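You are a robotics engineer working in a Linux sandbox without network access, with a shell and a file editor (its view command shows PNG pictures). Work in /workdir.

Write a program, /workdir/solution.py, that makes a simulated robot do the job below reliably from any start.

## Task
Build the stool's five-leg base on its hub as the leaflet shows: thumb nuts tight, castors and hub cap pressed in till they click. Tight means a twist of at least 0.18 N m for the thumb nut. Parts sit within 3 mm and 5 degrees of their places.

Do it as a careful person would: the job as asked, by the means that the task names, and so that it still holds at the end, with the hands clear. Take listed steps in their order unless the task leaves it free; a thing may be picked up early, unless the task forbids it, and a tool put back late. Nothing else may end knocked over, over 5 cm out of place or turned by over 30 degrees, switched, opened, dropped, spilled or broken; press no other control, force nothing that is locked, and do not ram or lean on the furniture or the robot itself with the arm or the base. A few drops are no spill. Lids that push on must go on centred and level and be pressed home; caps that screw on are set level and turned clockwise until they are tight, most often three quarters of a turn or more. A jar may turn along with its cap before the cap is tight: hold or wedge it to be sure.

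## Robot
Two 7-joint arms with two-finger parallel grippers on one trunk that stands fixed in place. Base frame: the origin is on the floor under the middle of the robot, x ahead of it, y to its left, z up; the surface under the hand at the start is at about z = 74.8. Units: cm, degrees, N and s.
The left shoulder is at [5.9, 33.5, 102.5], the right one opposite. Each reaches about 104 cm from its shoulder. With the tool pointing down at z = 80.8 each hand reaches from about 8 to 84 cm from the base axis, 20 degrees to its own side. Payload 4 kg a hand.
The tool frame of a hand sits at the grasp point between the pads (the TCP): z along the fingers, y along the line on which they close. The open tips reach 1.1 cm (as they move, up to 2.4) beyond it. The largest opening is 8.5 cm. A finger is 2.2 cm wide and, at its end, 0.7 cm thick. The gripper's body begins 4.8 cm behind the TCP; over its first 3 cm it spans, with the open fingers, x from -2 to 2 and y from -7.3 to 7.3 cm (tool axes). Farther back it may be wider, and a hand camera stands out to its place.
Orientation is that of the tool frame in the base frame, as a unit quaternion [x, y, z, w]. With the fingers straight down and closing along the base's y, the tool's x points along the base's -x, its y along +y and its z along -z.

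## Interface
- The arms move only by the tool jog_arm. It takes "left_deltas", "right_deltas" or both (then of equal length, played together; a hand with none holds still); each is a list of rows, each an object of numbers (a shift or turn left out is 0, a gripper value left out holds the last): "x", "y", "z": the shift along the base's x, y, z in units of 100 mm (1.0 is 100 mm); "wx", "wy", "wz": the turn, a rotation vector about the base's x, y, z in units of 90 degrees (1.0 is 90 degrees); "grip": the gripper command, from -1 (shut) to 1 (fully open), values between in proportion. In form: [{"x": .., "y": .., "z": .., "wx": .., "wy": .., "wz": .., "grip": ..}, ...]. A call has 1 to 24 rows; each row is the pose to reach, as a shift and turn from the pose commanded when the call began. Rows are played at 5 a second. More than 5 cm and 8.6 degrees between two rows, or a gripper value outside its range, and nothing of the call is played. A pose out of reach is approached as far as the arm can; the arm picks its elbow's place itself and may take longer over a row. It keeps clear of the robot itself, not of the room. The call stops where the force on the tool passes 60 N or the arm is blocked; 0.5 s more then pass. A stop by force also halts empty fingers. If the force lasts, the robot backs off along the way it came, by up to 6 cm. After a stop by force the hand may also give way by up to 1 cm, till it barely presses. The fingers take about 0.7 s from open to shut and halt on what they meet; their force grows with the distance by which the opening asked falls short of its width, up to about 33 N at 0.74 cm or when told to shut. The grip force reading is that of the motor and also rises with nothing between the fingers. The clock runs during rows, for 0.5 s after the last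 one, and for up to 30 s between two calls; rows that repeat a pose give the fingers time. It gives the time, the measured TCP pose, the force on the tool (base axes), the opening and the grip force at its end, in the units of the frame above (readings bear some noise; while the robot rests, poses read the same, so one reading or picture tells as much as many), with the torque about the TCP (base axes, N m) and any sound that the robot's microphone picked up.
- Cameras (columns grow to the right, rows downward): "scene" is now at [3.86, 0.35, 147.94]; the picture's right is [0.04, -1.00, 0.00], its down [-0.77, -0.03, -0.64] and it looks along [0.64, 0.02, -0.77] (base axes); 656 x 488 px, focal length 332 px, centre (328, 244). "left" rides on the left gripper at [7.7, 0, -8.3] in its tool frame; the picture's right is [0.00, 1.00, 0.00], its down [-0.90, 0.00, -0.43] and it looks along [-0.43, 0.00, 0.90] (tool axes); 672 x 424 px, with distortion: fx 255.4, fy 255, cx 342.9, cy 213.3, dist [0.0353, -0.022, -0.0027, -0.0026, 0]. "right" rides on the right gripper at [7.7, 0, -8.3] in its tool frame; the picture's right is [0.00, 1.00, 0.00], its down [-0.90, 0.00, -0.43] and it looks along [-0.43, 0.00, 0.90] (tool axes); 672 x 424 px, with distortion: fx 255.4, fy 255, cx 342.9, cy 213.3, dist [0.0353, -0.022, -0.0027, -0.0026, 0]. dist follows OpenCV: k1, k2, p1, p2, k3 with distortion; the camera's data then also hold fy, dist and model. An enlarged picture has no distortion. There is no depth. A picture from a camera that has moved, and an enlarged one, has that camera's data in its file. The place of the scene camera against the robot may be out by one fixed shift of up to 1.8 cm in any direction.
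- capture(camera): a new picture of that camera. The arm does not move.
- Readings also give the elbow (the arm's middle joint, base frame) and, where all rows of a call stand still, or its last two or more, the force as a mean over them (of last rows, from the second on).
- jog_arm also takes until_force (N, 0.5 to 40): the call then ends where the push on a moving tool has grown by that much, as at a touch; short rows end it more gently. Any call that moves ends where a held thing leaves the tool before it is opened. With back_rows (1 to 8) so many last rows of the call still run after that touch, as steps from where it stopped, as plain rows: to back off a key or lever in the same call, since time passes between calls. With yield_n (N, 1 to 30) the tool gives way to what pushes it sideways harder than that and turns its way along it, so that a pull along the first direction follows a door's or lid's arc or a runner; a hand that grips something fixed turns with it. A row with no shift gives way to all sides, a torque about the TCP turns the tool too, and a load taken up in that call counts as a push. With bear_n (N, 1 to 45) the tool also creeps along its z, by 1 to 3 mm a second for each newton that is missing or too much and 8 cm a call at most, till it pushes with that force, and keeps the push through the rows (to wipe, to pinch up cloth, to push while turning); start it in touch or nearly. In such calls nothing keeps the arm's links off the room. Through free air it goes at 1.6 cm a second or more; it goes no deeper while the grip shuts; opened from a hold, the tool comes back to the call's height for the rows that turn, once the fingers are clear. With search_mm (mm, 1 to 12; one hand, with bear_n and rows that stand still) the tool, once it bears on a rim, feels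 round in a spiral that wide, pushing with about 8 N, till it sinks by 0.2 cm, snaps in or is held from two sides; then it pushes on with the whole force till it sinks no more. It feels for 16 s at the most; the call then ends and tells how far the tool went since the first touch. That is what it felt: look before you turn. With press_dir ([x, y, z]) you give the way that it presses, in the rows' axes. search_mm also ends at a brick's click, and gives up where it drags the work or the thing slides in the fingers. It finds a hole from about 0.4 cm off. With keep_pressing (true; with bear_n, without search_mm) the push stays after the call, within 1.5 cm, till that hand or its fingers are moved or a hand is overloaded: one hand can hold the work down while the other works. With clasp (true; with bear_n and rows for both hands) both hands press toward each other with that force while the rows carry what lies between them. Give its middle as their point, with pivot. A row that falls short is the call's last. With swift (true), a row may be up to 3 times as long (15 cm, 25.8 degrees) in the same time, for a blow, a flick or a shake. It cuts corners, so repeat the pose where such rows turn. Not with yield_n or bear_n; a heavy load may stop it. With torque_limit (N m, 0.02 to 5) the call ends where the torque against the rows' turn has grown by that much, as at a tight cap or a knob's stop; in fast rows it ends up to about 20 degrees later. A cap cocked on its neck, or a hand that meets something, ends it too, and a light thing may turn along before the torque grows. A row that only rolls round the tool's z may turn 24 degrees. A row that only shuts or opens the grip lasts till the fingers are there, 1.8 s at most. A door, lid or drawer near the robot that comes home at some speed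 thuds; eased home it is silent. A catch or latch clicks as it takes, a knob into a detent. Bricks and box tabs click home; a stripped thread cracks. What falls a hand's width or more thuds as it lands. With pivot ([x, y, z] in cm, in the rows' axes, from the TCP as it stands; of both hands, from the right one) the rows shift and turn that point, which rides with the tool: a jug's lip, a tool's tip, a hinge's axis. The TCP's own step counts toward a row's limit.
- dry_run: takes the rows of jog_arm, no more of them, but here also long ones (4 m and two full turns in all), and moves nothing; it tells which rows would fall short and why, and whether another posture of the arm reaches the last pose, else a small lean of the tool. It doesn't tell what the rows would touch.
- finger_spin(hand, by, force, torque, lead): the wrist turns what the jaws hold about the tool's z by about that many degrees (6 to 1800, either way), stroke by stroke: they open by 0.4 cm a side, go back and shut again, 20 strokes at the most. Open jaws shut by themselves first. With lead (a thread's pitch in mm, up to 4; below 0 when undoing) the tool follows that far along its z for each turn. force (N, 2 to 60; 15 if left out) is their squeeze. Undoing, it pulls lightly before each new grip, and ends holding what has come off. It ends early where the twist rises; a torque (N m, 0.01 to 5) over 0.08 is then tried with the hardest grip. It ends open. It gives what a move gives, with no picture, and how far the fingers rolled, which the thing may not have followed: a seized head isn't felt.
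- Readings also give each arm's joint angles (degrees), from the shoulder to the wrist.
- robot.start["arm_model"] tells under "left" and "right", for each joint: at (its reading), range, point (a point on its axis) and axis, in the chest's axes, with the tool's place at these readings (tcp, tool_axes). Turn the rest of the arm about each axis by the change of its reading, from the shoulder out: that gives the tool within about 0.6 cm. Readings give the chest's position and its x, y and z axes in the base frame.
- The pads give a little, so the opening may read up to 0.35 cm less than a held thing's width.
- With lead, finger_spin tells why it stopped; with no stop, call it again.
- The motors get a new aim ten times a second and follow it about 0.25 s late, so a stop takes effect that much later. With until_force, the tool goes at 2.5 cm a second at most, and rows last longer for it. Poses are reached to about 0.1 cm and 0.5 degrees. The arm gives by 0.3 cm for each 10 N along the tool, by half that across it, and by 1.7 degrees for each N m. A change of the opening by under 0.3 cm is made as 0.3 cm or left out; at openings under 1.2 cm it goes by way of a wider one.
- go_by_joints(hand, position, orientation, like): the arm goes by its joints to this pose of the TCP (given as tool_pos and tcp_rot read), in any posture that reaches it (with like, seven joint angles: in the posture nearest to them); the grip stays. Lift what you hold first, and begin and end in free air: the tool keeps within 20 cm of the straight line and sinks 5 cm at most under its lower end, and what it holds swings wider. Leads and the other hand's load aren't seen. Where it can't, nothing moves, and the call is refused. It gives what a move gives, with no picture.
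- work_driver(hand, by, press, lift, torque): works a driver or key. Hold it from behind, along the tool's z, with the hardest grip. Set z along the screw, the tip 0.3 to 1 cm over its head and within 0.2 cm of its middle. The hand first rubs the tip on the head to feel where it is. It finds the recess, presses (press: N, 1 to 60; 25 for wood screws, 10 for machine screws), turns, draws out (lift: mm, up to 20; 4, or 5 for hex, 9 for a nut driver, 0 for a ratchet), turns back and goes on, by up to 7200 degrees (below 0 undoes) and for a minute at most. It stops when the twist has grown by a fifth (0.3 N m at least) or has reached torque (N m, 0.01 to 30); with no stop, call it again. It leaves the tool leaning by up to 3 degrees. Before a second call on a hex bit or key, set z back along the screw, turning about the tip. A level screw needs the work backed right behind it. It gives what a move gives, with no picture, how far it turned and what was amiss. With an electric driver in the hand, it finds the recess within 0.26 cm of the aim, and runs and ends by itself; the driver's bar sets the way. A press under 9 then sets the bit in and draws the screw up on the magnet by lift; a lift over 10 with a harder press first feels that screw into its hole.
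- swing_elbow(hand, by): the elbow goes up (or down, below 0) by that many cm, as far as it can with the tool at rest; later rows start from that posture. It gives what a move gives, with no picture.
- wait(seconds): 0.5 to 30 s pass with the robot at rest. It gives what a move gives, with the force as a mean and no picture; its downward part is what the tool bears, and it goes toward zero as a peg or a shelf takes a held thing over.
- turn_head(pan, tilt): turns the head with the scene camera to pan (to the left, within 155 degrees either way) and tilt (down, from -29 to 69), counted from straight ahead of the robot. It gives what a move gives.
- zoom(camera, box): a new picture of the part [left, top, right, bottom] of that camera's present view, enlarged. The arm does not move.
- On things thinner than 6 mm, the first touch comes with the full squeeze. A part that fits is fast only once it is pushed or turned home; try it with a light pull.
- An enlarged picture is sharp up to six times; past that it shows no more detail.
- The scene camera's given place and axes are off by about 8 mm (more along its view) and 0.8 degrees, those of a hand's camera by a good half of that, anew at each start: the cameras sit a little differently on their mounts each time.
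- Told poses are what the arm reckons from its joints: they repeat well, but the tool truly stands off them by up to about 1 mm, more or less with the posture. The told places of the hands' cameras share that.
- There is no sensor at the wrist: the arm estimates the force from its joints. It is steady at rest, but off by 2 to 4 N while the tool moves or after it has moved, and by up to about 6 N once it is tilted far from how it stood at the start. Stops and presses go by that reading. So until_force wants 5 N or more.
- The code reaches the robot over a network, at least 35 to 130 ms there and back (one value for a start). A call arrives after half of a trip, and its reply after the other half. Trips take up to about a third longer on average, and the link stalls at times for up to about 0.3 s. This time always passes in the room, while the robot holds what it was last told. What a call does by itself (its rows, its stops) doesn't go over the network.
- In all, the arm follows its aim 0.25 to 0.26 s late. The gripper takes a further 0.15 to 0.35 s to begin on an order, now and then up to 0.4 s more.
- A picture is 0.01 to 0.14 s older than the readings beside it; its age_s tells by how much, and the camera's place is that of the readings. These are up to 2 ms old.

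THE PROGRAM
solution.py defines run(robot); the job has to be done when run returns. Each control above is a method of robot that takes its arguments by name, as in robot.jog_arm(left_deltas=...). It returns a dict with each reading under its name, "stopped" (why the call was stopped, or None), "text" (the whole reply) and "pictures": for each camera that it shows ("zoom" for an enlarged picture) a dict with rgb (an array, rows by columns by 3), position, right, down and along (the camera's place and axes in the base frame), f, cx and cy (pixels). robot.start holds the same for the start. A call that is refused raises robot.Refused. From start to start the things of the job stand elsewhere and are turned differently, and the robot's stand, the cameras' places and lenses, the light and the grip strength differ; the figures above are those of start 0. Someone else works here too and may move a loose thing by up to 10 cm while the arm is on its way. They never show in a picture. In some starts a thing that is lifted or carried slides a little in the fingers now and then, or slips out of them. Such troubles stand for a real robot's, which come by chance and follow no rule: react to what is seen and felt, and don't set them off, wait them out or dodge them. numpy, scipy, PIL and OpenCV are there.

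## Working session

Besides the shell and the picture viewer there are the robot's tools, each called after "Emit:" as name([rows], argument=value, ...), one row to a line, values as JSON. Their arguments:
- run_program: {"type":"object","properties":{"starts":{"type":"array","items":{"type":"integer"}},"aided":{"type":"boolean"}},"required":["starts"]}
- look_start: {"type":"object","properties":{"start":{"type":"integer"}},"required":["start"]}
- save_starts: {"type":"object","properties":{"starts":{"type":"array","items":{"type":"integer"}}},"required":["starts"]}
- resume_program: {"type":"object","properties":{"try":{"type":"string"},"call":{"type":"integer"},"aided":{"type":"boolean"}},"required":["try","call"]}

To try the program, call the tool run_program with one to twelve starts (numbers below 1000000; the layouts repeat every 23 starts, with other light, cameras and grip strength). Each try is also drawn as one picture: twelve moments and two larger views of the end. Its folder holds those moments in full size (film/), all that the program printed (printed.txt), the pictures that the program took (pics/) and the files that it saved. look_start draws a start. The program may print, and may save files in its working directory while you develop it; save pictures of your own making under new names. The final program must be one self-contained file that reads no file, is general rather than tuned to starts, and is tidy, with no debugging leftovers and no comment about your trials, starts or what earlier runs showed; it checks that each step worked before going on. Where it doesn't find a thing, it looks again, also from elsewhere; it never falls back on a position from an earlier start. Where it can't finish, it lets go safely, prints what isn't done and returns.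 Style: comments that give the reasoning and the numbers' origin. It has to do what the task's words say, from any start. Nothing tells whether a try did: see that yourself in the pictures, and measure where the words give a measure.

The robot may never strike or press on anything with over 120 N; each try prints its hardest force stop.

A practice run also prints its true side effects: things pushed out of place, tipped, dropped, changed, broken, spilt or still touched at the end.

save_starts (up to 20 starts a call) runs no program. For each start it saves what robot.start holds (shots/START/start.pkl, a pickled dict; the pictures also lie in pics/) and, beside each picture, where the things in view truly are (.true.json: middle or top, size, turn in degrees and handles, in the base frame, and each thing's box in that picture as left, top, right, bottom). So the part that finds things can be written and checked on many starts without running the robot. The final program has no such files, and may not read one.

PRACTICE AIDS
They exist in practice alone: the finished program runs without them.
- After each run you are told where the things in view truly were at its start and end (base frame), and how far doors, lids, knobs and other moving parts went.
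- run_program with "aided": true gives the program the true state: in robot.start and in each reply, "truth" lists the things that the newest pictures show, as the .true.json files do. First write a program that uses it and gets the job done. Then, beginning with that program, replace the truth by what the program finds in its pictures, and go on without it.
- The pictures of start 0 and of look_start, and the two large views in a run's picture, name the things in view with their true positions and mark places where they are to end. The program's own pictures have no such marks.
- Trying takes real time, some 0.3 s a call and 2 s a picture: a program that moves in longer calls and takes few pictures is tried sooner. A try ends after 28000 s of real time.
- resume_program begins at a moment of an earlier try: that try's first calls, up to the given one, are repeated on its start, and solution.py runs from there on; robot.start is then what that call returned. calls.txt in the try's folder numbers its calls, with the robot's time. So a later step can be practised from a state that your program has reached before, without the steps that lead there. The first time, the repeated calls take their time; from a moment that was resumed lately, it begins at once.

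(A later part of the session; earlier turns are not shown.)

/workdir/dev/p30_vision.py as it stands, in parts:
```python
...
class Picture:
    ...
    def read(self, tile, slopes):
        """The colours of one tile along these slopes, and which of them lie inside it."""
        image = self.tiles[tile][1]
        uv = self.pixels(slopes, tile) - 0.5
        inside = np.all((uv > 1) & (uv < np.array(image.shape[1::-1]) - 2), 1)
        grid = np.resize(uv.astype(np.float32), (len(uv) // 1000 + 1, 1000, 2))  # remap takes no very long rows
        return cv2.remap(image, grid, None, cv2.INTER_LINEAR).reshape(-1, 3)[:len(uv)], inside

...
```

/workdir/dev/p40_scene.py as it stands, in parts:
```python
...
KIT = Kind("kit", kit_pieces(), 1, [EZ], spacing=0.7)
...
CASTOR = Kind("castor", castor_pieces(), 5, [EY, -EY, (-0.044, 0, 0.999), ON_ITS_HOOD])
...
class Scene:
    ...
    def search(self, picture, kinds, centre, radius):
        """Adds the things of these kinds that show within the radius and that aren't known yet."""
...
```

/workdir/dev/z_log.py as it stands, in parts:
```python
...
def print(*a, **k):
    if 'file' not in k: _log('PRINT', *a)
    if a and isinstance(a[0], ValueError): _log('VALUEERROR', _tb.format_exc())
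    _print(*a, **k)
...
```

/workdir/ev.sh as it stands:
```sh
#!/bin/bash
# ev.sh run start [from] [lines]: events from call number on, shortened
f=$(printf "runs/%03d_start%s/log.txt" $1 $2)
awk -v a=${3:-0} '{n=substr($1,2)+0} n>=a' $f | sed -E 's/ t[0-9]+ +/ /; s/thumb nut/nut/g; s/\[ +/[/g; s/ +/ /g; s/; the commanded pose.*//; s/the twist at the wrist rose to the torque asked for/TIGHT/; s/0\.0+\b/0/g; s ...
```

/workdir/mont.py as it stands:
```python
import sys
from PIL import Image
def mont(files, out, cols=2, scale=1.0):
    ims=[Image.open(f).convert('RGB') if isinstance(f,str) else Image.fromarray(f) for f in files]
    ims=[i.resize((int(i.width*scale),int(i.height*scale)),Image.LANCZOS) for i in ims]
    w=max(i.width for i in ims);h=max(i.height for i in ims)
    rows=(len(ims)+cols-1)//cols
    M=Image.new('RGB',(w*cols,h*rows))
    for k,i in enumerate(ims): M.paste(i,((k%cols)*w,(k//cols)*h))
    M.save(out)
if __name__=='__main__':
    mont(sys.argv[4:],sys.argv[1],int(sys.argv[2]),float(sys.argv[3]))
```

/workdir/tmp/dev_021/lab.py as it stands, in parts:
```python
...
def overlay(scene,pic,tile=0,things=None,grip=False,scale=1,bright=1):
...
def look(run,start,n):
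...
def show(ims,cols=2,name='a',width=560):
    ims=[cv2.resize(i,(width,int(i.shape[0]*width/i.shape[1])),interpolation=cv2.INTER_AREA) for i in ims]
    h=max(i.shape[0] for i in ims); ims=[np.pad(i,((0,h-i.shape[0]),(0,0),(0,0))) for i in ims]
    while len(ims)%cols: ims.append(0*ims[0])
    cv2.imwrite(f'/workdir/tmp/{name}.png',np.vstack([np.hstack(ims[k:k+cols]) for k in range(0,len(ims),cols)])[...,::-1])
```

```bash
cd /workdir; ./ev.sh 22 56 850 62 230 | grep -v "^#[0-9]* sits True"
```

```text
#850 heard snap
#855 inspect right castor[69.4 -23.3 78.6]/3 e0.74 -> kit[46. -23. 80.] c11.7 w4.4+0.6 lean 57/60
#860 study castor[69.4 -23.3 78.6]/3 e0.74
#872 cross 3 castor[69.4 -23.3 78.7]/3 e0.81 [-0.05 -0.01 1. ] true[-0.02 -0.07 -0.05]/3
#872 inspect right castor[69.4 -23.3 78.7]/3 e0.81 -> kit[46. -23. 80.] c11.7 w4.4+0.6 lean 57/60
#877 TRANSFER right castor[69.4 -23.3 78.7]/3 e0.81 -> kit[46. -23. 80.] c10.2 w4.4+0.6 lean 57/60
#883 between True e0.76 [0 -0.05 -0.03] 0.6 true[-0.02 -0.07 -0.05]/3
#886 lift stuck [0.4, 1.4, -2.8]
#891 inspect right castor[69.4 -23.3 78.7]/3 e0.55 -> kit[54. -23. 80.] c12.4 w4.4+0.6 lean 57/60
#892 short row 7, 8, 9, 10, 11, 12 (row 7: joint 7 at its end (1 is at the shoulder); short by 0.9 cm and 49.0 degrees; another posture of the arm reaches the last pose)
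#893 inspect right castor[69.4 -23.3 78.7]/3 e0.55 -> kit[77. -24. 80.] c12.8 w4.4+0.6 lean 57/60
#899 TRANSFER right castor[69.4 -23.3 78.6]/3 e0.80 -> kit[53. -24. 80.] c8.3 w4.4+0.6 lean 42/45
#906 between True e0.85 [0 -0.05 0.02] 1.1 true[-0.08 -0.11 0 ]/3
#910 heard pop
#912 in hand [0.06 0.02 -0.04 0.09 0 0.05] goal [-0.13 -0.02 0 ] true[-0.02 -0.05 -0.05]/1
#916 stopped stopped in row 1 (right hand): it sank and bears again, or is held from two sides
#917 lower True [-0.09 -0.1 0.05 0.33 0.82 0.34] F [0.6, -0.1, 1.0]
#921 inspect left castor[53.2 -23.5 78.6]/3 e0.79 -> leg[66. 18. 83.] c2.1 w4.4+2.0 lean 18/15
#930 TRANSFER left castor[53.1 -23.5 78.6]/3 e0.87 -> leg[66. 18. 83.] c-0.2 w4.4+2.0 lean 18/15
#936 between True e0.80 [0.01 0 0.01] 1.2 true[0.08 -0.09 0 ]/3
#942 in hand [-0.01 -0.01 -0.03 -0.03 0.78 -0.45] goal [-0.07 0.04 0 ] true[-0.02 -0.11 0.02]/0
#945 lower True [-0.01 -0.03 0.16 0.19 0.18 0.15] F [-3.0, -0.5, 7.5]
#948 heard snap
#953 study castor[73. -13.9 76.7]/128 e0.69
#967 cross 3 castor[72.9 -13.9 76.7]/128 e0.71 [0.79 0 -0.62] true[0.03 0.13 -0.03]/128
#967 PRINT there is no way to go on with the castor
#968 look everywhere; missing []
#978 table 20 ['hub[61.5 -0.5 77.7]/0 e0.33', 'kit[61.7 -33.4 75.6]/0 e0.41', 'leaflet[86.9 9.1 87.2]/0 e0.47', 'castor[72.9 -13.9 76.7]/128 e0.71']
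#978 PRINT there is no way to go on with the castor
#978 look everywhere; missing []
#985 table 20 ['hub[61.5 -0.5 77.7]/0 e0.33', 'kit[61.7 -33.4 75.6]/0 e0.41', 'leaflet[86.9 9.1 87.2]/0 e0.47', 'castor[72.9 -13.9 76.7]/128 e0.71']
#985 PRINT there is no way to go on with the castor
#985 look everywhere; missing []
#992 table 20 ['hub[61.5 -0.5 77.7]/0 e0.33', 'kit[61.7 -33.4 75.6]/0 e0.41', 'leaflet[86.9 9.1 87.2]/0 e0.47', 'castor[72.9 -13.9 76.7]/128 e0.71']
#992 PRINT there is no way to go on with the castor
#992 look everywhere; missing []
#999 table 20 ['hub[61.5 -0.5 77.7]/0 e0.33', 'kit[61.7 -33.4 75.6]/0 e0.41', 'leaflet[86.9 9.1 87.2]/0 e0.47', 'castor[72.9 -13.9 76.7]/128 e0.71']
#999 PRINT there is no way to go on with the castor
#999 look everywhere; missing []
#1006 table 20 ['hub[61.5 -0.5 77.7]/0 e0.33', 'kit[61.7 -33.4 75.6]/0 e0.41', 'leaflet[86.9 9.1 87.2]/0 e0.47', 'castor[72.9 -13.9 76.7]/128 e0.71']
#1006 PRINT there is no way to go on with the castor
#1006 look everywhere; missing []
#1013 table 20 ['hub[61.5 -0.5 77.7]/0 e0.33', 'kit[61.7 -33.4 75.6]/0 e0.41', 'leaflet[86.9 9.1 87.2]/0 e0.47', 'castor[72.9 -13.9 76.7]/128 e0.71']
#1013 PRINT there is no way to go on with the castor
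#1013 look everywhere; missing []
#1020 table 20 ['hub[61.5 -0.5 77.7]/0 e0.33', 'kit[61.7 -33.4 75.6]/0 e0.41', 'leaflet[86.9 9.1 87.2]/0 e0.47', 'castor[72.9 -13.9 76.7]/128 e0.71']
#1020 PRINT there is no way to go on with the castor
#1020 look everywhere; missing []
#1027 table 20 ['hub[61.5 -0.5 77.7]/0 e0.33', 'kit[61.7 -33.4 75.6]/0 e0.41', 'leaflet[86.9 9.1 87.2]/0 e0.47', 'castor[72.9 -13.9 76.7]/128 e0.71']
#1027 PRINT there is no way to go on with the castor
#1027 look everywhere; missing []
#1034 table 20 ['hub[61.5 -0.5 77.7]/0 e0.33', 'kit[61.7 -33.4 75.6]/0 e0.41', 'leaflet[86.9 9.1 87.2]/0 e0.47', 'castor[72.9 -13.9 76.7]/128 e0.71']
#1034 PRINT there is no way to go on with the castor
#1034 look everywhere; missing []
#1041 table 20 ['hub[61.5 -0.5 77.7]/0 e0.33', 'kit[61.7 -33.4 75.6]/0 e0.41', 'leaflet[86.9 9.1 87.2]/0 e0.47', 'castor[72.9 -13.9 76.7]/128 e0.71']
#1041 PRINT there is no way to go on with the castor
#1041 look everywhere; missing []
#1048 table 20 ['hub[61.5 -0.5 77.7]/0 e0.33', 'kit[61.7 -33.4 75.6]/0 e0.41', 'leaflet[86.9 9.1 87.2]/0 e0.47', 'castor[72.9 -13.9 76.7]/128 e0.71']
#1048 PRINT there is no way to go on with the castor
#1048 look everywhere; missing []
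```

```bash
cd /workdir; cat > tmp/v1.py <<'E'
exec(open('/workdir/dev/lab.py').read())
ims=[]
for n in (280,288,295,899,912,967):
    sc,pic,d=look(22,56,n); print(n,d['cam'],len(pic.tiles)); ims.append(overlay(sc,pic,0,bright=1.2,things=[t for t in sc.things if t.kind in (CASTOR,KIT)]))
    print([ (np.round(t['centre'],1).tolist(),t['tilt']) for t in d['truth'] or [] if 'castor' in t['name']])
show(ims,2,width=660)
E
python tmp/v1.py; awk '$1>=275 && $1<=300' runs/022_start56/calls.log | grep -v -E "capture|zoom" | cut -c1-260; awk '$1>=884 && $1<=887 || $1>=907 && $1<=910' runs/022_start56/calls.log | cut -c1-260
```

```text
280 left 2
[([70.5, -24.5, 81.8], 1), ([67.2, -37.4, 77.0], 90), ([44.8, -24.9, 78.6], 3), ([59.8, -25.0, 78.6], 3), ([67.6, -20.9, 76.9], 98)]
288 left 2
[([70.4, -24.6, 82.7], 25), ([67.2, -37.4, 77.0], 90), ([44.8, -24.9, 78.6], 3), ([59.8, -25.0, 78.6], 3), ([67.6, -20.9, 76.9], 98)]
295 left 2
[([70.4, -23.6, 81.6], 15), ([67.2, -37.4, 77.0], 90), ([44.8, -24.9, 78.6], 3), ([59.8, -25.0, 78.6], 3), ([67.6, -20.9, 76.9], 98)]
899 right 2
[([72.9, -13.8, 76.8], 128), ([44.2, 11.0, 81.4], 0), ([44.2, -12.0, 81.4], 0), ([66.2, -19.1, 81.4], 0), ([69.3, -23.3, 78.6], 3)]
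912 right 2
[([72.9, -13.8, 76.8], 128), ([44.2, 11.0, 81.4], 0), ([44.2, -12.0, 81.4], 0), ([66.4, -19.1, 81.6], 0), ([53.1, -23.4, 82.2], 1)]
967 right 2
[([72.9, -13.8, 76.8], 128), ([44.2, 11.0, 81.4], 0), ([44.2, -12.0, 81.4], 0), ([66.4, -19.1, 81.6], 0), ([66.1, 18.1, 81.4], 0)]
275 t518 jog_arm left 1  grip 0.0 p[51.88, 8.44, 80.55] F[-1.1, -2.0, 1.4] T[0.24, -0.28, -0.19] w4.48 q[23, 58, 16, 66, -32, 83, -28]  
276 t520 jog_arm left 6 {'until_force': 11} p[51.88, 8.43, 82.02] F[-2.7, -2.1, 0.7] T[0.21, -0.5, -0.43] w4.48 q[23, 57, 16, 65, -32, 85, -29]  
277 t524 jog_arm left 18  p[61.07, -6.54, 88.36] F[-2.3, -1.6, 2.4] T[0.55, -0.49, 0.09] w4.48 q[18, 56, -1, 59, -41, 68, 18]  
278 t528 jog_arm left 17  p[70.18, -21.41, 84.15] F[-1.1, -2.8, 0.2] T[0.31, -0.17, 0.03] w4.48 q[16, 75, -24, 48, -51, 41, 84]  
281 t529 jog_arm left 1  p[70.03, -21.48, 83.47] F[-2.4, -2.5, 1.1] T[0.42, -0.27, 0.11] w4.48 q[16, 75, -25, 49, -51, 40, 86]  
282 t530 jog_arm left 1  p[69.95, -21.57, 83.43] F[-2.6, -2.1, 0.6] T[0.36, -0.27, 0.15] w4.48 q[16, 75, -25, 49, -51, 40, 86]  
283 t532 jog_arm left 17 {'until_force': 6} p[69.97, -21.57, 82.97] F[-1.6, -2.1, 2.7] T[0.43, -0.22, 0.09] w4.48 q[16, 76, -25, 48, -51, 40, 86] stopped in row 7 (left hand): the force on the tool changed by as much as was asked; the commanded pose now lies o
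284 t542 jog_arm left 1 {'bear_n': 8, 'press_dir': [0, 0, -1], 'search_mm': 3} p[69.83, -21.22, 81.98] F[-1.1, -1.9, 0.3] T[0.41, -0.27, -0.08] w4.48 q[15, 77, -27, 48, -51, 40, 88] stopped in row 1 (left hand): it sank and bears again, or is held from two sid
285 t543 jog_arm left 1  p[69.88, -21.27, 82.0] F[-2.0, -2.6, 0.4] T[0.42, -0.33, 0.01] w4.48 q[15, 77, -27, 48, -51, 41, 87]  
286 t545 jog_arm left 7 {'until_force': 11} p[69.88, -21.28, 84.13] F[-2.7, -3.6, 0.8] T[0.51, -0.41, -0.03] w4.48 q[15, 75, -26, 48, -50, 41, 86]  
289 t547 jog_arm left 6  p[70.06, -21.93, 83.8] F[-2.2, -2.1, 0.3] T[0.41, -0.51, -0.02] w4.48 q[28, 86, -3, 2, -35, 75, 43]  {'left hand out of reach, approached as far as the arm can': 'row 6 (row 6: joint 4 at its end (1 is at the shoulder); short by 0.3 cm
290 t550 jog_arm left 17 {'until_force': 6} p[69.93, -21.96, 83.19] F[-1.1, -1.8, 3.8] T[0.54, -0.36, -0.02] w4.48 q[28, 86, 6, 1, -44, 75, 42] stopped in row 8 (left hand): the force on the tool changed by as much as was asked; the commanded pose now lies on 
291 t553 jog_arm left 1 {'bear_n': 8, 'press_dir': [0, 0, -1], 'search_mm': 3} p[70.23, -20.94, 82.28] F[-0.8, -5.9, 3.5] T[0.31, -0.17, -0.09] w4.52 q[29, 85, 8, 2, -40, 76, 44] stopped in row 1 (left hand): it sank and bears again, or is held from two sides;
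292 t553 jog_arm left 1  p[70.23, -20.93, 82.27] F[-0.5, -4.6, 3.9] T[0.3, -0.19, -0.07] w4.52 q[29, 85, 8, 4, -41, 75, 44]  
293 t556 jog_arm left 8 {'until_force': 11} p[70.1, -20.74, 84.21] F[-2.1, -2.4, -0.7] T[0.52, -0.3, 0.08] w4.45 q[29, 84, 12, 2, -44, 77, 42]  
296 t557 jog_arm left 4  p[70.1, -20.74, 84.2] F[-2.2, -2.4, -0.7] T[0.52, -0.28, 0.08] w4.45 q[29, 84, 12, 2, -44, 77, 42]  {'left hand out of reach, approached as far as the arm can': 'row 1 (row 1: joint 4 at its end (1 is at the shoulder); short by 0.5 cm 
297 t558 jog_arm left 21 {'until_force': 6} p[69.95, -20.74, 84.0] F[-1.4, -2.2, 0.1] T[0.59, -0.2, 0.1] w4.45 q[29, 84, 13, 2, -44, 77, 42]  {'left hand out of reach, approached as far as the arm can': 'row 3 (row 3: joint 4 at its end (1 is at the shoulder);
298 t566 jog_arm left 1 {'bear_n': 8, 'press_dir': [0, 0, -1], 'search_mm': 3} p[69.86, -20.72, 83.13] F[-2.0, 1.4, 9.3] T[0.91, -0.33, 0.13] w3.4 q[30, 84, 13, 2, -42, 77, 43] stopped in row 1 (left hand): it sank and bears again, or is held from two sides; t
299 t566 jog_arm left 1  p[69.93, -20.37, 82.16] F[-0.9, -1.5, 0.1] T[0.29, -0.28, -0.17] w0.0 q[30, 83, 13, 5, -42, 76, 44]  
300 t569 jog_arm left 9 {'until_force': 11} p[69.82, -20.33, 84.65] F[-1.4, -1.1, 0.2] T[0.19, -0.31, -0.12] w0.0 q[30, 83, 22, 2, -50, 79, 42]  
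884 t2368 jog_arm right 1  grip 0.0 p[69.01, -24.8, 80.89] F[0.3, 1.9, -0.7] T[-0.24, -0.12, 0.04] w4.39 q[-24, 65, -14, 74, -54, 60, -51]  
885 t2370 jog_arm right 6 {'until_force': 11} p[69.05, -24.83, 81.94] F[0.5, 2.0, -3.6] T[-0.19, -0.05, 0.02] w4.39 q[-24, 64, -14, 74, -54, 61, -52] stopped in row 6 (right hand): the force on the tool changed by as much as was asked; the commanded pose now l
886 t2372 jog_arm right 3 {'until_force': 7} p[69.06, -24.84, 81.94] F[0.4, 1.4, -2.8] T[-0.15, -0.08, 0.0] w4.39 q[-24, 64, -14, 74, -54, 61, -52] stopped in row 3 (right hand): the force on the tool changed by as much as was asked; the commanded pose now lie
887 t2372 jog_arm right 1  p[69.0, -24.75, 80.98] F[2.6, 0.5, 0.8] T[-0.42, -0.13, 0.09] w4.39 q[-24, 65, -14, 74, -54, 60, -51]  
907 t2400 jog_arm right 1  grip 0.0 p[69.05, -24.52, 81.15] F[0.7, 1.7, -0.9] T[-0.2, -0.06, 0.1] w4.45 q[-16, 59, -9, 72, -43, 57, 116]  
908 t2402 jog_arm right 6 {'until_force': 11} p[69.08, -24.6, 82.22] F[0.1, -0.4, -4.4] T[-0.07, -0.01, 0.1] w4.45 q[-16, 58, -9, 72, -43, 58, 115] stopped in row 6 (right hand): the force on the tool changed by as much as was asked; the commanded pose now lie
909 t2403 jog_arm right 3 {'until_force': 7} p[69.07, -24.59, 82.24] F[3.4, -0.9, -9.3] T[-0.03, -0.13, 0.08] w4.45 q[-16, 58, -9, 72, -43, 57, 115]  
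910 t2408 jog_arm right 20  p[53.83, -24.6, 84.72] F[-0.9, 1.1, -0.8] T[-0.4, -0.24, 0.07] w4.45 q[-17, 57, -13, 72, -24, 82, 136]  {'heard': 'pop'}
```

View /workdir/tmp/a.png

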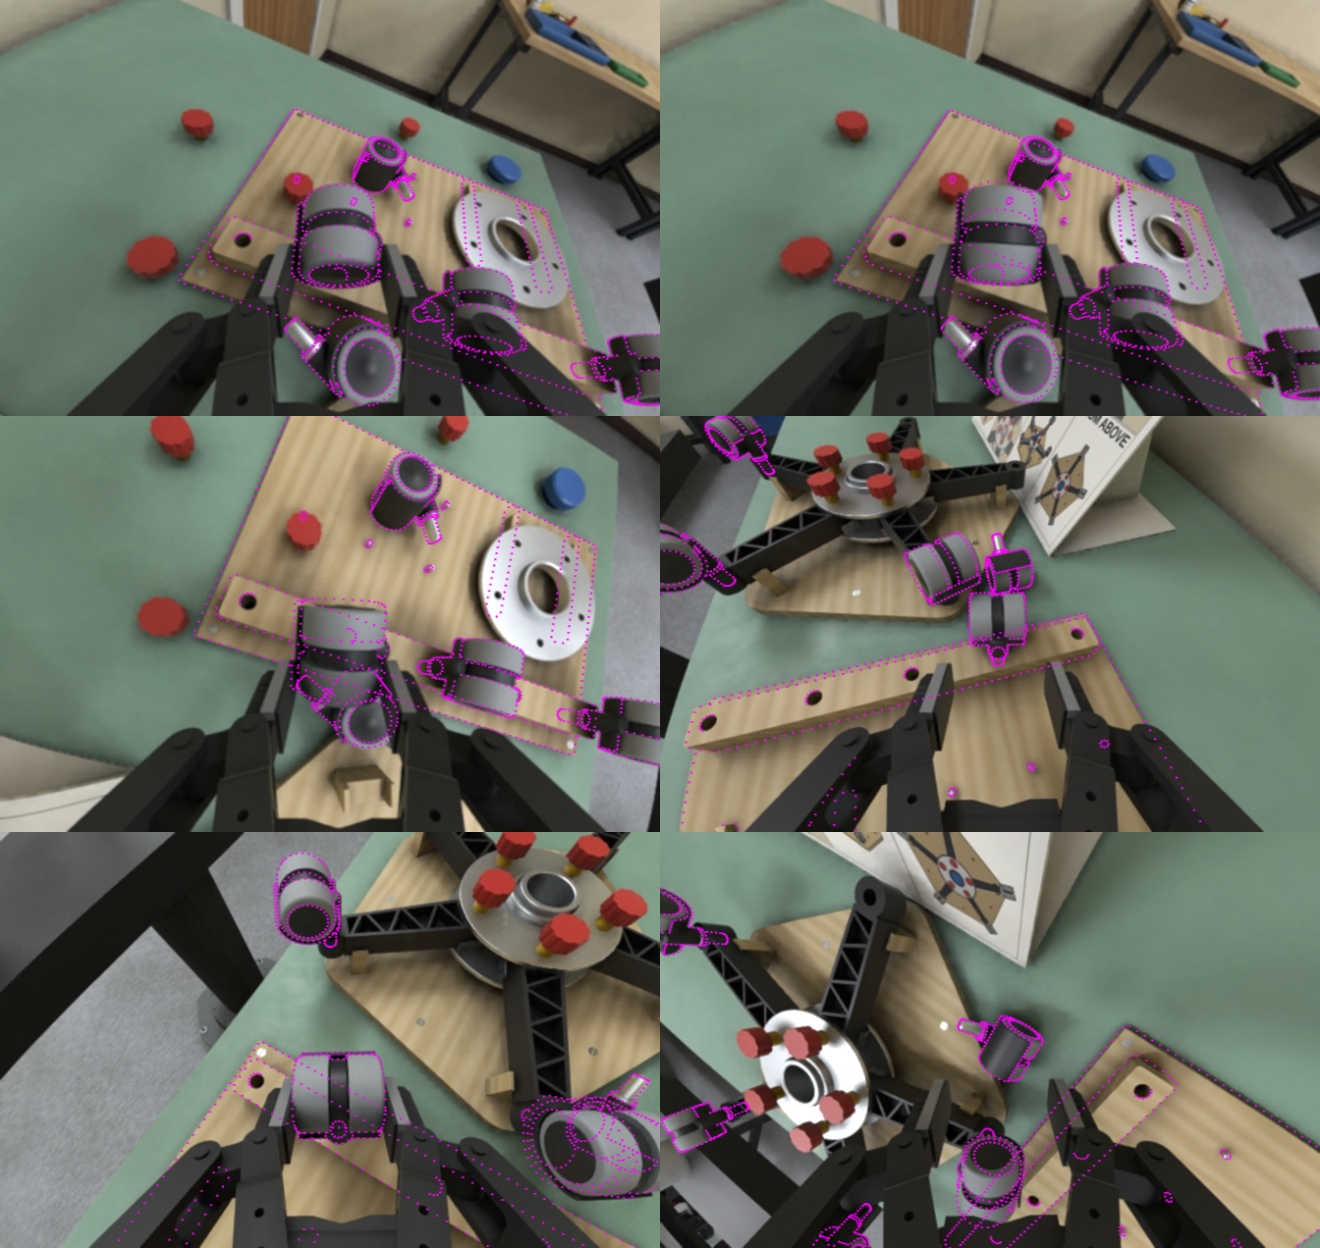

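```bash
cd /workdir; cat > tmp/s1.py <<'E'
import glob,re,collections,sys
C=collections.Counter(); bad=[]
for f in sorted(sum((glob.glob(f'/workdir/runs/{int(r):03d}_start*/log.txt') for r in sys.argv[1:]),[])):
    cur=None; searched=False; n=0
    for l in open(f):
        m=re.search(r'TRANSFER (\w+) ([a-z ]+)\[.*-> (\w+)\[.* w([\d.]+)\+.* lean (\d+)/(\d+)',l)
        if m: cur=(m[2],m[3],('steep' if int(m[6])>40 else 'up') if m[2]=='castor' else ''); line=l; n=0; searched=False
        if 'in hand' in l: hand=l
        if 'stopped' in l and ('sank' in l or 'search' in l or 'felt' in l or 'slid' in l or 'drag' in l): searched=True
        m=re.search(r'lower (True|False)',l)
        if m:
            C[cur,min(n,1),searched,m[1]]+=1
            if m[1]=='False' and n==0: bad.append((f.split('/')[-2],line.strip()[:130],hand.strip(),l.strip()))
            n+=1; searched=False
for k in sorted(C): print(k,C[k])
for b in bad: print(*[re.sub(r' +',' ',x) for x in b],sep='\n    ')
E
python tmp/s1.py 19 20 21 22
```

```text
(('castor', 'free', 'steep'), 0, False, 'True') 1
(('castor', 'free', 'up'), 0, False, 'True') 30
(('castor', 'kit', 'steep'), 0, False, 'False') 2
(('castor', 'kit', 'steep'), 0, False, 'True') 72
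(('castor', 'kit', 'steep'), 0, True, 'False') 6
(('castor', 'kit', 'steep'), 0, True, 'True') 27
(('castor', 'kit', 'steep'), 1, False, 'False') 3
(('castor', 'kit', 'steep'), 1, False, 'True') 5
(('castor', 'kit', 'steep'), 1, True, 'False') 4
(('castor', 'kit', 'steep'), 1, True, 'True') 2
(('castor', 'kit', 'up'), 0, False, 'True') 4
(('castor', 'kit', 'up'), 0, True, 'True') 1
(('castor', 'leg', 'up'), 0, False, 'True') 96
(('castor', 'leg', 'up'), 0, True, 'False') 1
(('castor', 'leg', 'up'), 0, True, 'True') 3
(('castor', 'leg', 'up'), 1, False, 'True') 1
(('clamp ring', 'hub', ''), 0, False, 'True') 21
(('hub cap', 'free', ''), 0, False, 'True') 12
(('hub cap', 'hub', ''), 0, False, 'True') 18
(('hub cap', 'hub', ''), 0, True, 'True') 1
(('leg', 'hub', ''), 0, False, 'True') 101
(('leg', 'hub', ''), 0, True, 'False') 5
(('leg', 'hub', ''), 1, False, 'True') 5
(('leg', 'hub', ''), 1, True, 'False') 1
(('thumb nut', 'free', ''), 0, False, 'True') 57
(('thumb nut', 'hub', ''), 0, False, 'True') 98
(('thumb nut', 'hub', ''), 0, True, 'True') 7
021_start21
    #173 t312 TRANSFER left castor[40.1 9.1 77.5]/90 e0.88 -> kit[ 65. -20. 80.] c5.9 w4.3+2.0 lean 30/64
    #187 t339 in hand [-0.04 -0.01 -0.07 0.03 0.24 -0.21] goal [-0.19 -0.03 -0.03] true[ 0.01 -0.08 -0.08]/0
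    #192 t362 lower False [-0.15 -0.1 1.75 -0.53 -0.24 -3.75] F [0.2, -2.0, 5.1]
021_start21
    #824 t2278 TRANSFER left castor[ 69.8 -34.3 77.1]/90 e0.88 -> kit[ 48. -18. 80.] c3.0 w4.8+2.0 lean 45/45
    #835 t2301 in hand [ 0.03 0.14 0.06 0.54 -1.14 2.48] goal [-0.13 0.1 -0.04] true[ 0.21 -0.12 -0.11]/0
    #840 t2313 lower False [ 0.19 -0.27 -0.19 -0.26 1.16 -0.52] F [-2.6, -1.4, 1.2]
021_start22
    #343 t566 TRANSFER left leg[80.8 37.7 75.2]/0 e0.81 -> hub[57. -0. 78.] c2.2 w3.0+2.0 lean 12/0
    #354 t583 in hand [ 0.08 -0.28 0.11 -5.76 -0.29 0.16] goal [-0.02 0.01 -0. ] true[-0.09 -0.2 0.06]/12
    #359 t592 lower False [ 0.1 0.17 1.96 -0.08 0.93 -1.49] F [-1.0, 1.2, 1.5]
021_start35
    #180 t338 TRANSFER right castor[ 41.8 -10.5 77.3]/90 e0.83 -> kit[ 57. -30. 80.] c4.8 w4.3+2.0 lean 30/64
    #193 t358 in hand [ 0.08 0.01 -0.13 0.13 -0.46 0.01] goal [ 0.13 0.03 -0.01] true[ 0.13 0.09 -0.03]/0
    #197 t378 lower False [0.12 0.03 3.56 0.05 0.38 0.5 ] F [0.4, -1.2, 2.4]
021_start35
    #248 t490 TRANSFER left castor[58.5 -5.7 77.3]/90 e0.73 -> kit[ 59. -28. 80.] c5.9 w4.6+1.3 lean 30/60
    #260 t510 in hand [ 0.1 -0.12 -0.07 -0.4 -0.34 -1.39] goal [ 0.01 -0.04 0. ] true[ 0.08 -0.06 -0.07]/0
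    #265 t528 lower False [-0.03 -0.4 1.53 -1.86 0.69 2.49] F [-0.8, -3.4, 0.6]
021_start35
    #417 t780 TRANSFER right leg[68.6 33. 75.1]/0 e0.93 -> hub[ 52. -10. 78.] c7.5 w2.5+1.3 lean 37/30
    #429 t796 in hand [-0.07 -0.07 0.39 2.35 -0.25 5.39] goal [-0.06 0.01 0. ] true[0.42 0.05 0.11]/12
    #435 t814 lower False [ 0.22 0.32 0.67 0.43 0.59 -3.89] F [-0.1, 0.8, -0.9]
021_start41
    #362 t584 TRANSFER left leg[56.4 15.1 75.3]/0 e0.66 -> hub[47. -5. 78.] c2.0 w2.9+2.0 lean 12/0
    #373 t599 in hand [-0.08 0.07 -0.02 0.39 -0.05 -0.03] goal [ 0.01 -0.02 0.01] true[ 0.25 0. -0.08]/12
    #378 t610 lower False [ 0.16 -0.19 1.41 -0.68 -0.43 1.28] F [0.3, -1.3, 0.8]
022_start47
    #360 t624 TRANSFER right leg[39.8 10.2 75.2]/0 e0.76 -> hub[ 52. -10. 78.] c1.8 w3.0+2.0 lean 12/0
    #372 t641 in hand [-0.03 0.03 0.11 0.26 -0.11 -0.42] goal [-0.03 0.01 -0. ] true[-0.13 -0. 0.06]/12
    #377 t654 lower False [ 0.21 0.16 1.67 0.43 -0.88 -1.27] F [0.7, -1.0, 0.2]
022_start49
    #95 t180 TRANSFER right castor[ 35.1 -15.7 76.8]/98 e0.70 -> kit[ 65. -20. 80.] c3.5 w4.8+2.0 lean 40/60
    #107 t200 in hand [ 0.06 -0.01 0.01 0.11 -0.56 -0.59] goal [ 0.01 -0.13 -0. ] true[-0. -0.21 0.14]/3
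    #112 t217 lower False [-0.3 -0.12 -0.21 -0.02 -0.42 1.75] F [-2.4, 1.1, 1.1]
022_start50
    #249 t424 TRANSFER left leg[80.1 45.5 75.3]/0 e0.87 -> hub[51. 7. 78.] c2.5 w3.0+2.0 lean 12/0
    #261 t442 in hand [-0.23 0.05 0.13 1.9 -0.29 -0.31] goal [-0.04 -0. 0. ] true[0.09 0.09 0.02]/12
    #266 t449 lower False [ 0.1 -0.01 2.59 0.01 1.14 -0.31] F [0.6, -0.9, 0.2]
022_start50
    #971 t2559 TRANSFER right castor[ 40. -15.7 78.6]/7 e0.57 -> leg[75. 10. 83.] c1.6 w4.4+2.0 lean 23/30
    #984 t2582 in hand [ 0.15 -0.03 0.18 -0.02 -1.14 -0.42] goal [-0.01 0.01 0.01] true[ 0.04 -0.1 -0.08]/7
    #989 t2595 lower False [-0.29 -0.05 0.61 0.9 1.2 -0.23] F [-0.8, 2.9, -0.4]
022_start56
    #268 t508 TRANSFER left castor[49.6 7.5 77.3]/90 e0.65 -> kit[ 71. -25. 80.] c9.1 w4.4+2.0 lean 30/61
    #280 t528 in hand [ 0.13 0.01 -0.14 -0.05 -0.33 -0.08] goal [-0.2 -0.02 -0. ] true[-0.13 -0.02 -0.03]/1
    #285 t543 lower False [-0.06 0.28 1.08 -0.61 0.27 -0.72] F [-2.0, -2.6, 0.4]
022_start61
    #628 t1924 TRANSFER right castor[ 77.2 -16.4 76.2]/90 e0.88 -> kit[ 48. -16. 80.] c6.7 w4.4+2.0 lean 30/61
    #640 t1946 in hand [-1. -0.08 0.64 0.25 15.23 6.9 ] goal [-0.01 0.01 -0. ] true[ 0.38 -0.19 -0.14]/6
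    #645 t1960 lower False [-0. -0.28 1.38 -0.61 0.35 -1.62] F [-0.8, -0.4, 1.5]
022_start61
    #674 t2033 TRANSFER right castor[ 77.3 -16.7 76.3]/89 e0.76 -> kit[ 40. -16. 80.] c6.4 w4.4+2.0 lean 29/61
    #686 t2053 in hand [-0.01 -0.02 0.04 -0.14 0.35 0.7 ] goal [-0. -0.06 -0.02] true[ 0.06 0.17 -0.13]/1
    #691 t2073 lower False [ 0.52 -0.39 -0.68 -2.56 -0.62 3. ] F [-0.2, 1.2, 2.4]
```

```bash
cd /workdir; for s in 50 53 61; do echo == $s; for n in $(grep "PRINT" runs/022_start$s/log.txt | grep -v built | sed 's/^#//; s/ .*//'); do ./ev.sh 22 $s $((n-14)) 9 200; echo; done; done
```

```text
== 50
#768 TRANSFER left castor[50.6 -14.5 78.8]/3 e0.91 -> leg[75. 10 83.] c0.4 w4.4+2.0 lean 12/15
#774 between True e0.87 [-0.02 0.01 -0.04] 0.8 true[-0.11 -0.15 -0.13]/3
#777 PRINT the left arm fell short of a pose; it goes back to be taken anew
#778 PRINT the left arm fell short of a pose
#781 look everywhere; missing []
#791 refresh 1s new castor[46.1 -6.2 77. ]/70 e0.32; gone castor[50.6 -14.5 78.8]
#791 table 20 ['hub[56.4 9.6 77.8]/0 e0.17', 'kit[56.5 -23.3 75.7]/0 e0.36', 'leaflet[88.2 12.1 87.3]/0 e0.48']
#791 inspect right castor[46.1 -6.2 77. ]/70 e0.32 -> kit[64. -17. 80.] c8.2 w4.4+2.0 lean 25/60
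#797 study castor[46.2 -6.2 76.7]/82 e0.80

#768 TRANSFER left castor[50.6 -14.5 78.8]/3 e0.91 -> leg[75. 10 83.] c0.4 w4.4+2.0 lean 12/15
#774 between True e0.87 [-0.02 0.01 -0.04] 0.8 true[-0.11 -0.15 -0.13]/3
#777 PRINT the left arm fell short of a pose; it goes back to be taken anew
#778 PRINT the left arm fell short of a pose
#781 look everywhere; missing []
#791 refresh 1s new castor[46.1 -6.2 77. ]/70 e0.32; gone castor[50.6 -14.5 78.8]
#791 table 20 ['hub[56.4 9.6 77.8]/0 e0.17', 'kit[56.5 -23.3 75.7]/0 e0.36', 'leaflet[88.2 12.1 87.3]/0 e0.48']
#791 inspect right castor[46.1 -6.2 77. ]/70 e0.32 -> kit[64. -17. 80.] c8.2 w4.4+2.0 lean 25/60
#797 study castor[46.2 -6.2 76.7]/82 e0.80

== 53
#638 lower True [-0.06 0.03 0.28 -0.23 -0.09 -0.17] F [-0.9, -1.3, -0.4]
#639 heard snap
#644 sits True e0.87 [0.02 -0.04 0.11] 1.1 true[-0.01 -0.22 -0.08]/0
#644 inspect right castor[43.4 14.2 77.1]/106 e0.71 -> kit[67. -10 80.] c7.4 w4.8+2.0 lean 49/60
#651 PRINT the right arm fell short of a pose
#651 inspect right castor[43.4 14.2 77.1]/106 e0.71 -> kit[60 -10 80.] c7.0 w4.3+2.0 lean 41/64
#656 TRANSFER right castor[43.7 13.9 77.2]/106 e0.58 -> kit[60 -10 80.] c5.5 w4.3+2.0 lean 42/64
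#661 between True e0.63 [-0.18 0.26 0.18] 1.2 true[-0.11 0.36 0.18]/106
#667 in hand [0.11 0.17 -0.3 3.49 0.42 -1.07] goal [0.11 0.24 0 ] true[0.02 -0.04 -0.14]/4

== 61
#634 between True e0.86 [-0.01 -0.06 0.06] 1.2 true[-0.03 0.04 -0.03]/90
#640 in hand [-1. -0.08 0.64 0.25 15.23 6.9 ] goal [-0.01 0.01 0 ] true[0.38 -0.19 -0.14]/6
#644 stopped stopped in row 1 (right hand): it sank and bears again, or is held from two sides
#645 lower False [0 -0.28 1.38 -0.61 0.35 -1.62] F [-0.8, -0.4, 1.5]
#648 PRINT the castor doesn't sit in the fingers as it should; it goes back to be taken anew
#652 in hand [0.35 -0.01 -0.11 0.16 -6.96 0.12] goal [0 0 0.] true[0.06 -0.24 -0.26]/76
#655 lower True [0.02 0.33 0.03 0.12 0.07 0.2 ] F [0.2, 0.8, 2.6]
#659 study castor[77.2 -16.4 76.2]/90 e0.55
#669 cross 3 castor[77.3 -16.7 76.2]/89 e0.76 [-0.01 1. 0.01] true[-0.04 0.18 -0.04]/90

#694 in hand [-0.35 0.05 -0.26 0.38 -4.19 -2.55] goal [0.01 -0.02 -0.01] true[0.05 0.29 0.25]/29
#698 stopped stopped in row 1 (right hand): it sank and bears again, or is held from two sides
#699 lower False [-0.26 0.06 1.28 -3.77 1.59 0.53] F [-0.3, 0.3, 2.6]
#702 in hand [-0.02 -0.06 0.12 -0.5 0.14 0.77] goal [0.01 -0.05 -0.02] true[-0.03 0.18 0.57]/33
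#705 lower False [-0.05 -0.07 -0.24 -0.25 0.07 0.06] F [-2.2, 0.3, 5.6]
#706 PRINT the castor doesn't go in; it goes back to be taken anew
#710 in hand [-0.39 0.07 0.78 1.18 2.85 0.3 ] goal [0 0 0.] true[-0.33 -1.49 0.29]/52
#713 lower True [0 0.26 0.02 -0.13 0.16 -0.06] F [1.7, 0.2, 1.0]
#717 refresh 0s new castor[76.9 -19.6 76.2]/90 e0.86; gone castor[77.3 -16.7 76.3]
```

```bash
cd /workdir; ls; wc -l dev/*.py; cat mk.sh; df -h . | tail -1; free -m
```

```text
__pycache__
dev
ev.sh
mk.sh
mont.py
pics
runs
sh.py
shots
solution.py
start0
tmp
    57 dev/fit0.py
    30 dev/k0.py
    85 dev/lab.py
    36 dev/models0.py
    20 dev/p00_head.py
   188 dev/p10_geometry.py
   145 dev/p20_shapes.py
   231 dev/p30_vision.py
   459 dev/p40_scene.py
   310 dev/p50_robot.py
   419 dev/p60_planner.py
   502 dev/p70_job.py
    32 dev/v0.py
    40 dev/x0.py
    36 dev/x1.py
    45 dev/x2.py
    97 dev/z_log.py
  2732 total
#!/bin/bash
# mk.sh [final]
cd /workdir; cat dev/p[0-9][0-9]_*.py > solution.py
[ "$1" == final ] || cat dev/z_log.py >> solution.py
python -m py_compile solution.py && wc -l solution.py; python tmp/lint.py
/dev/vda        252G   18G   64G  22% /
               total        used        free      shared  buff/cache   available
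Mem:            3984         385        3382          13         482        3599
Swap:              0           0           0
```

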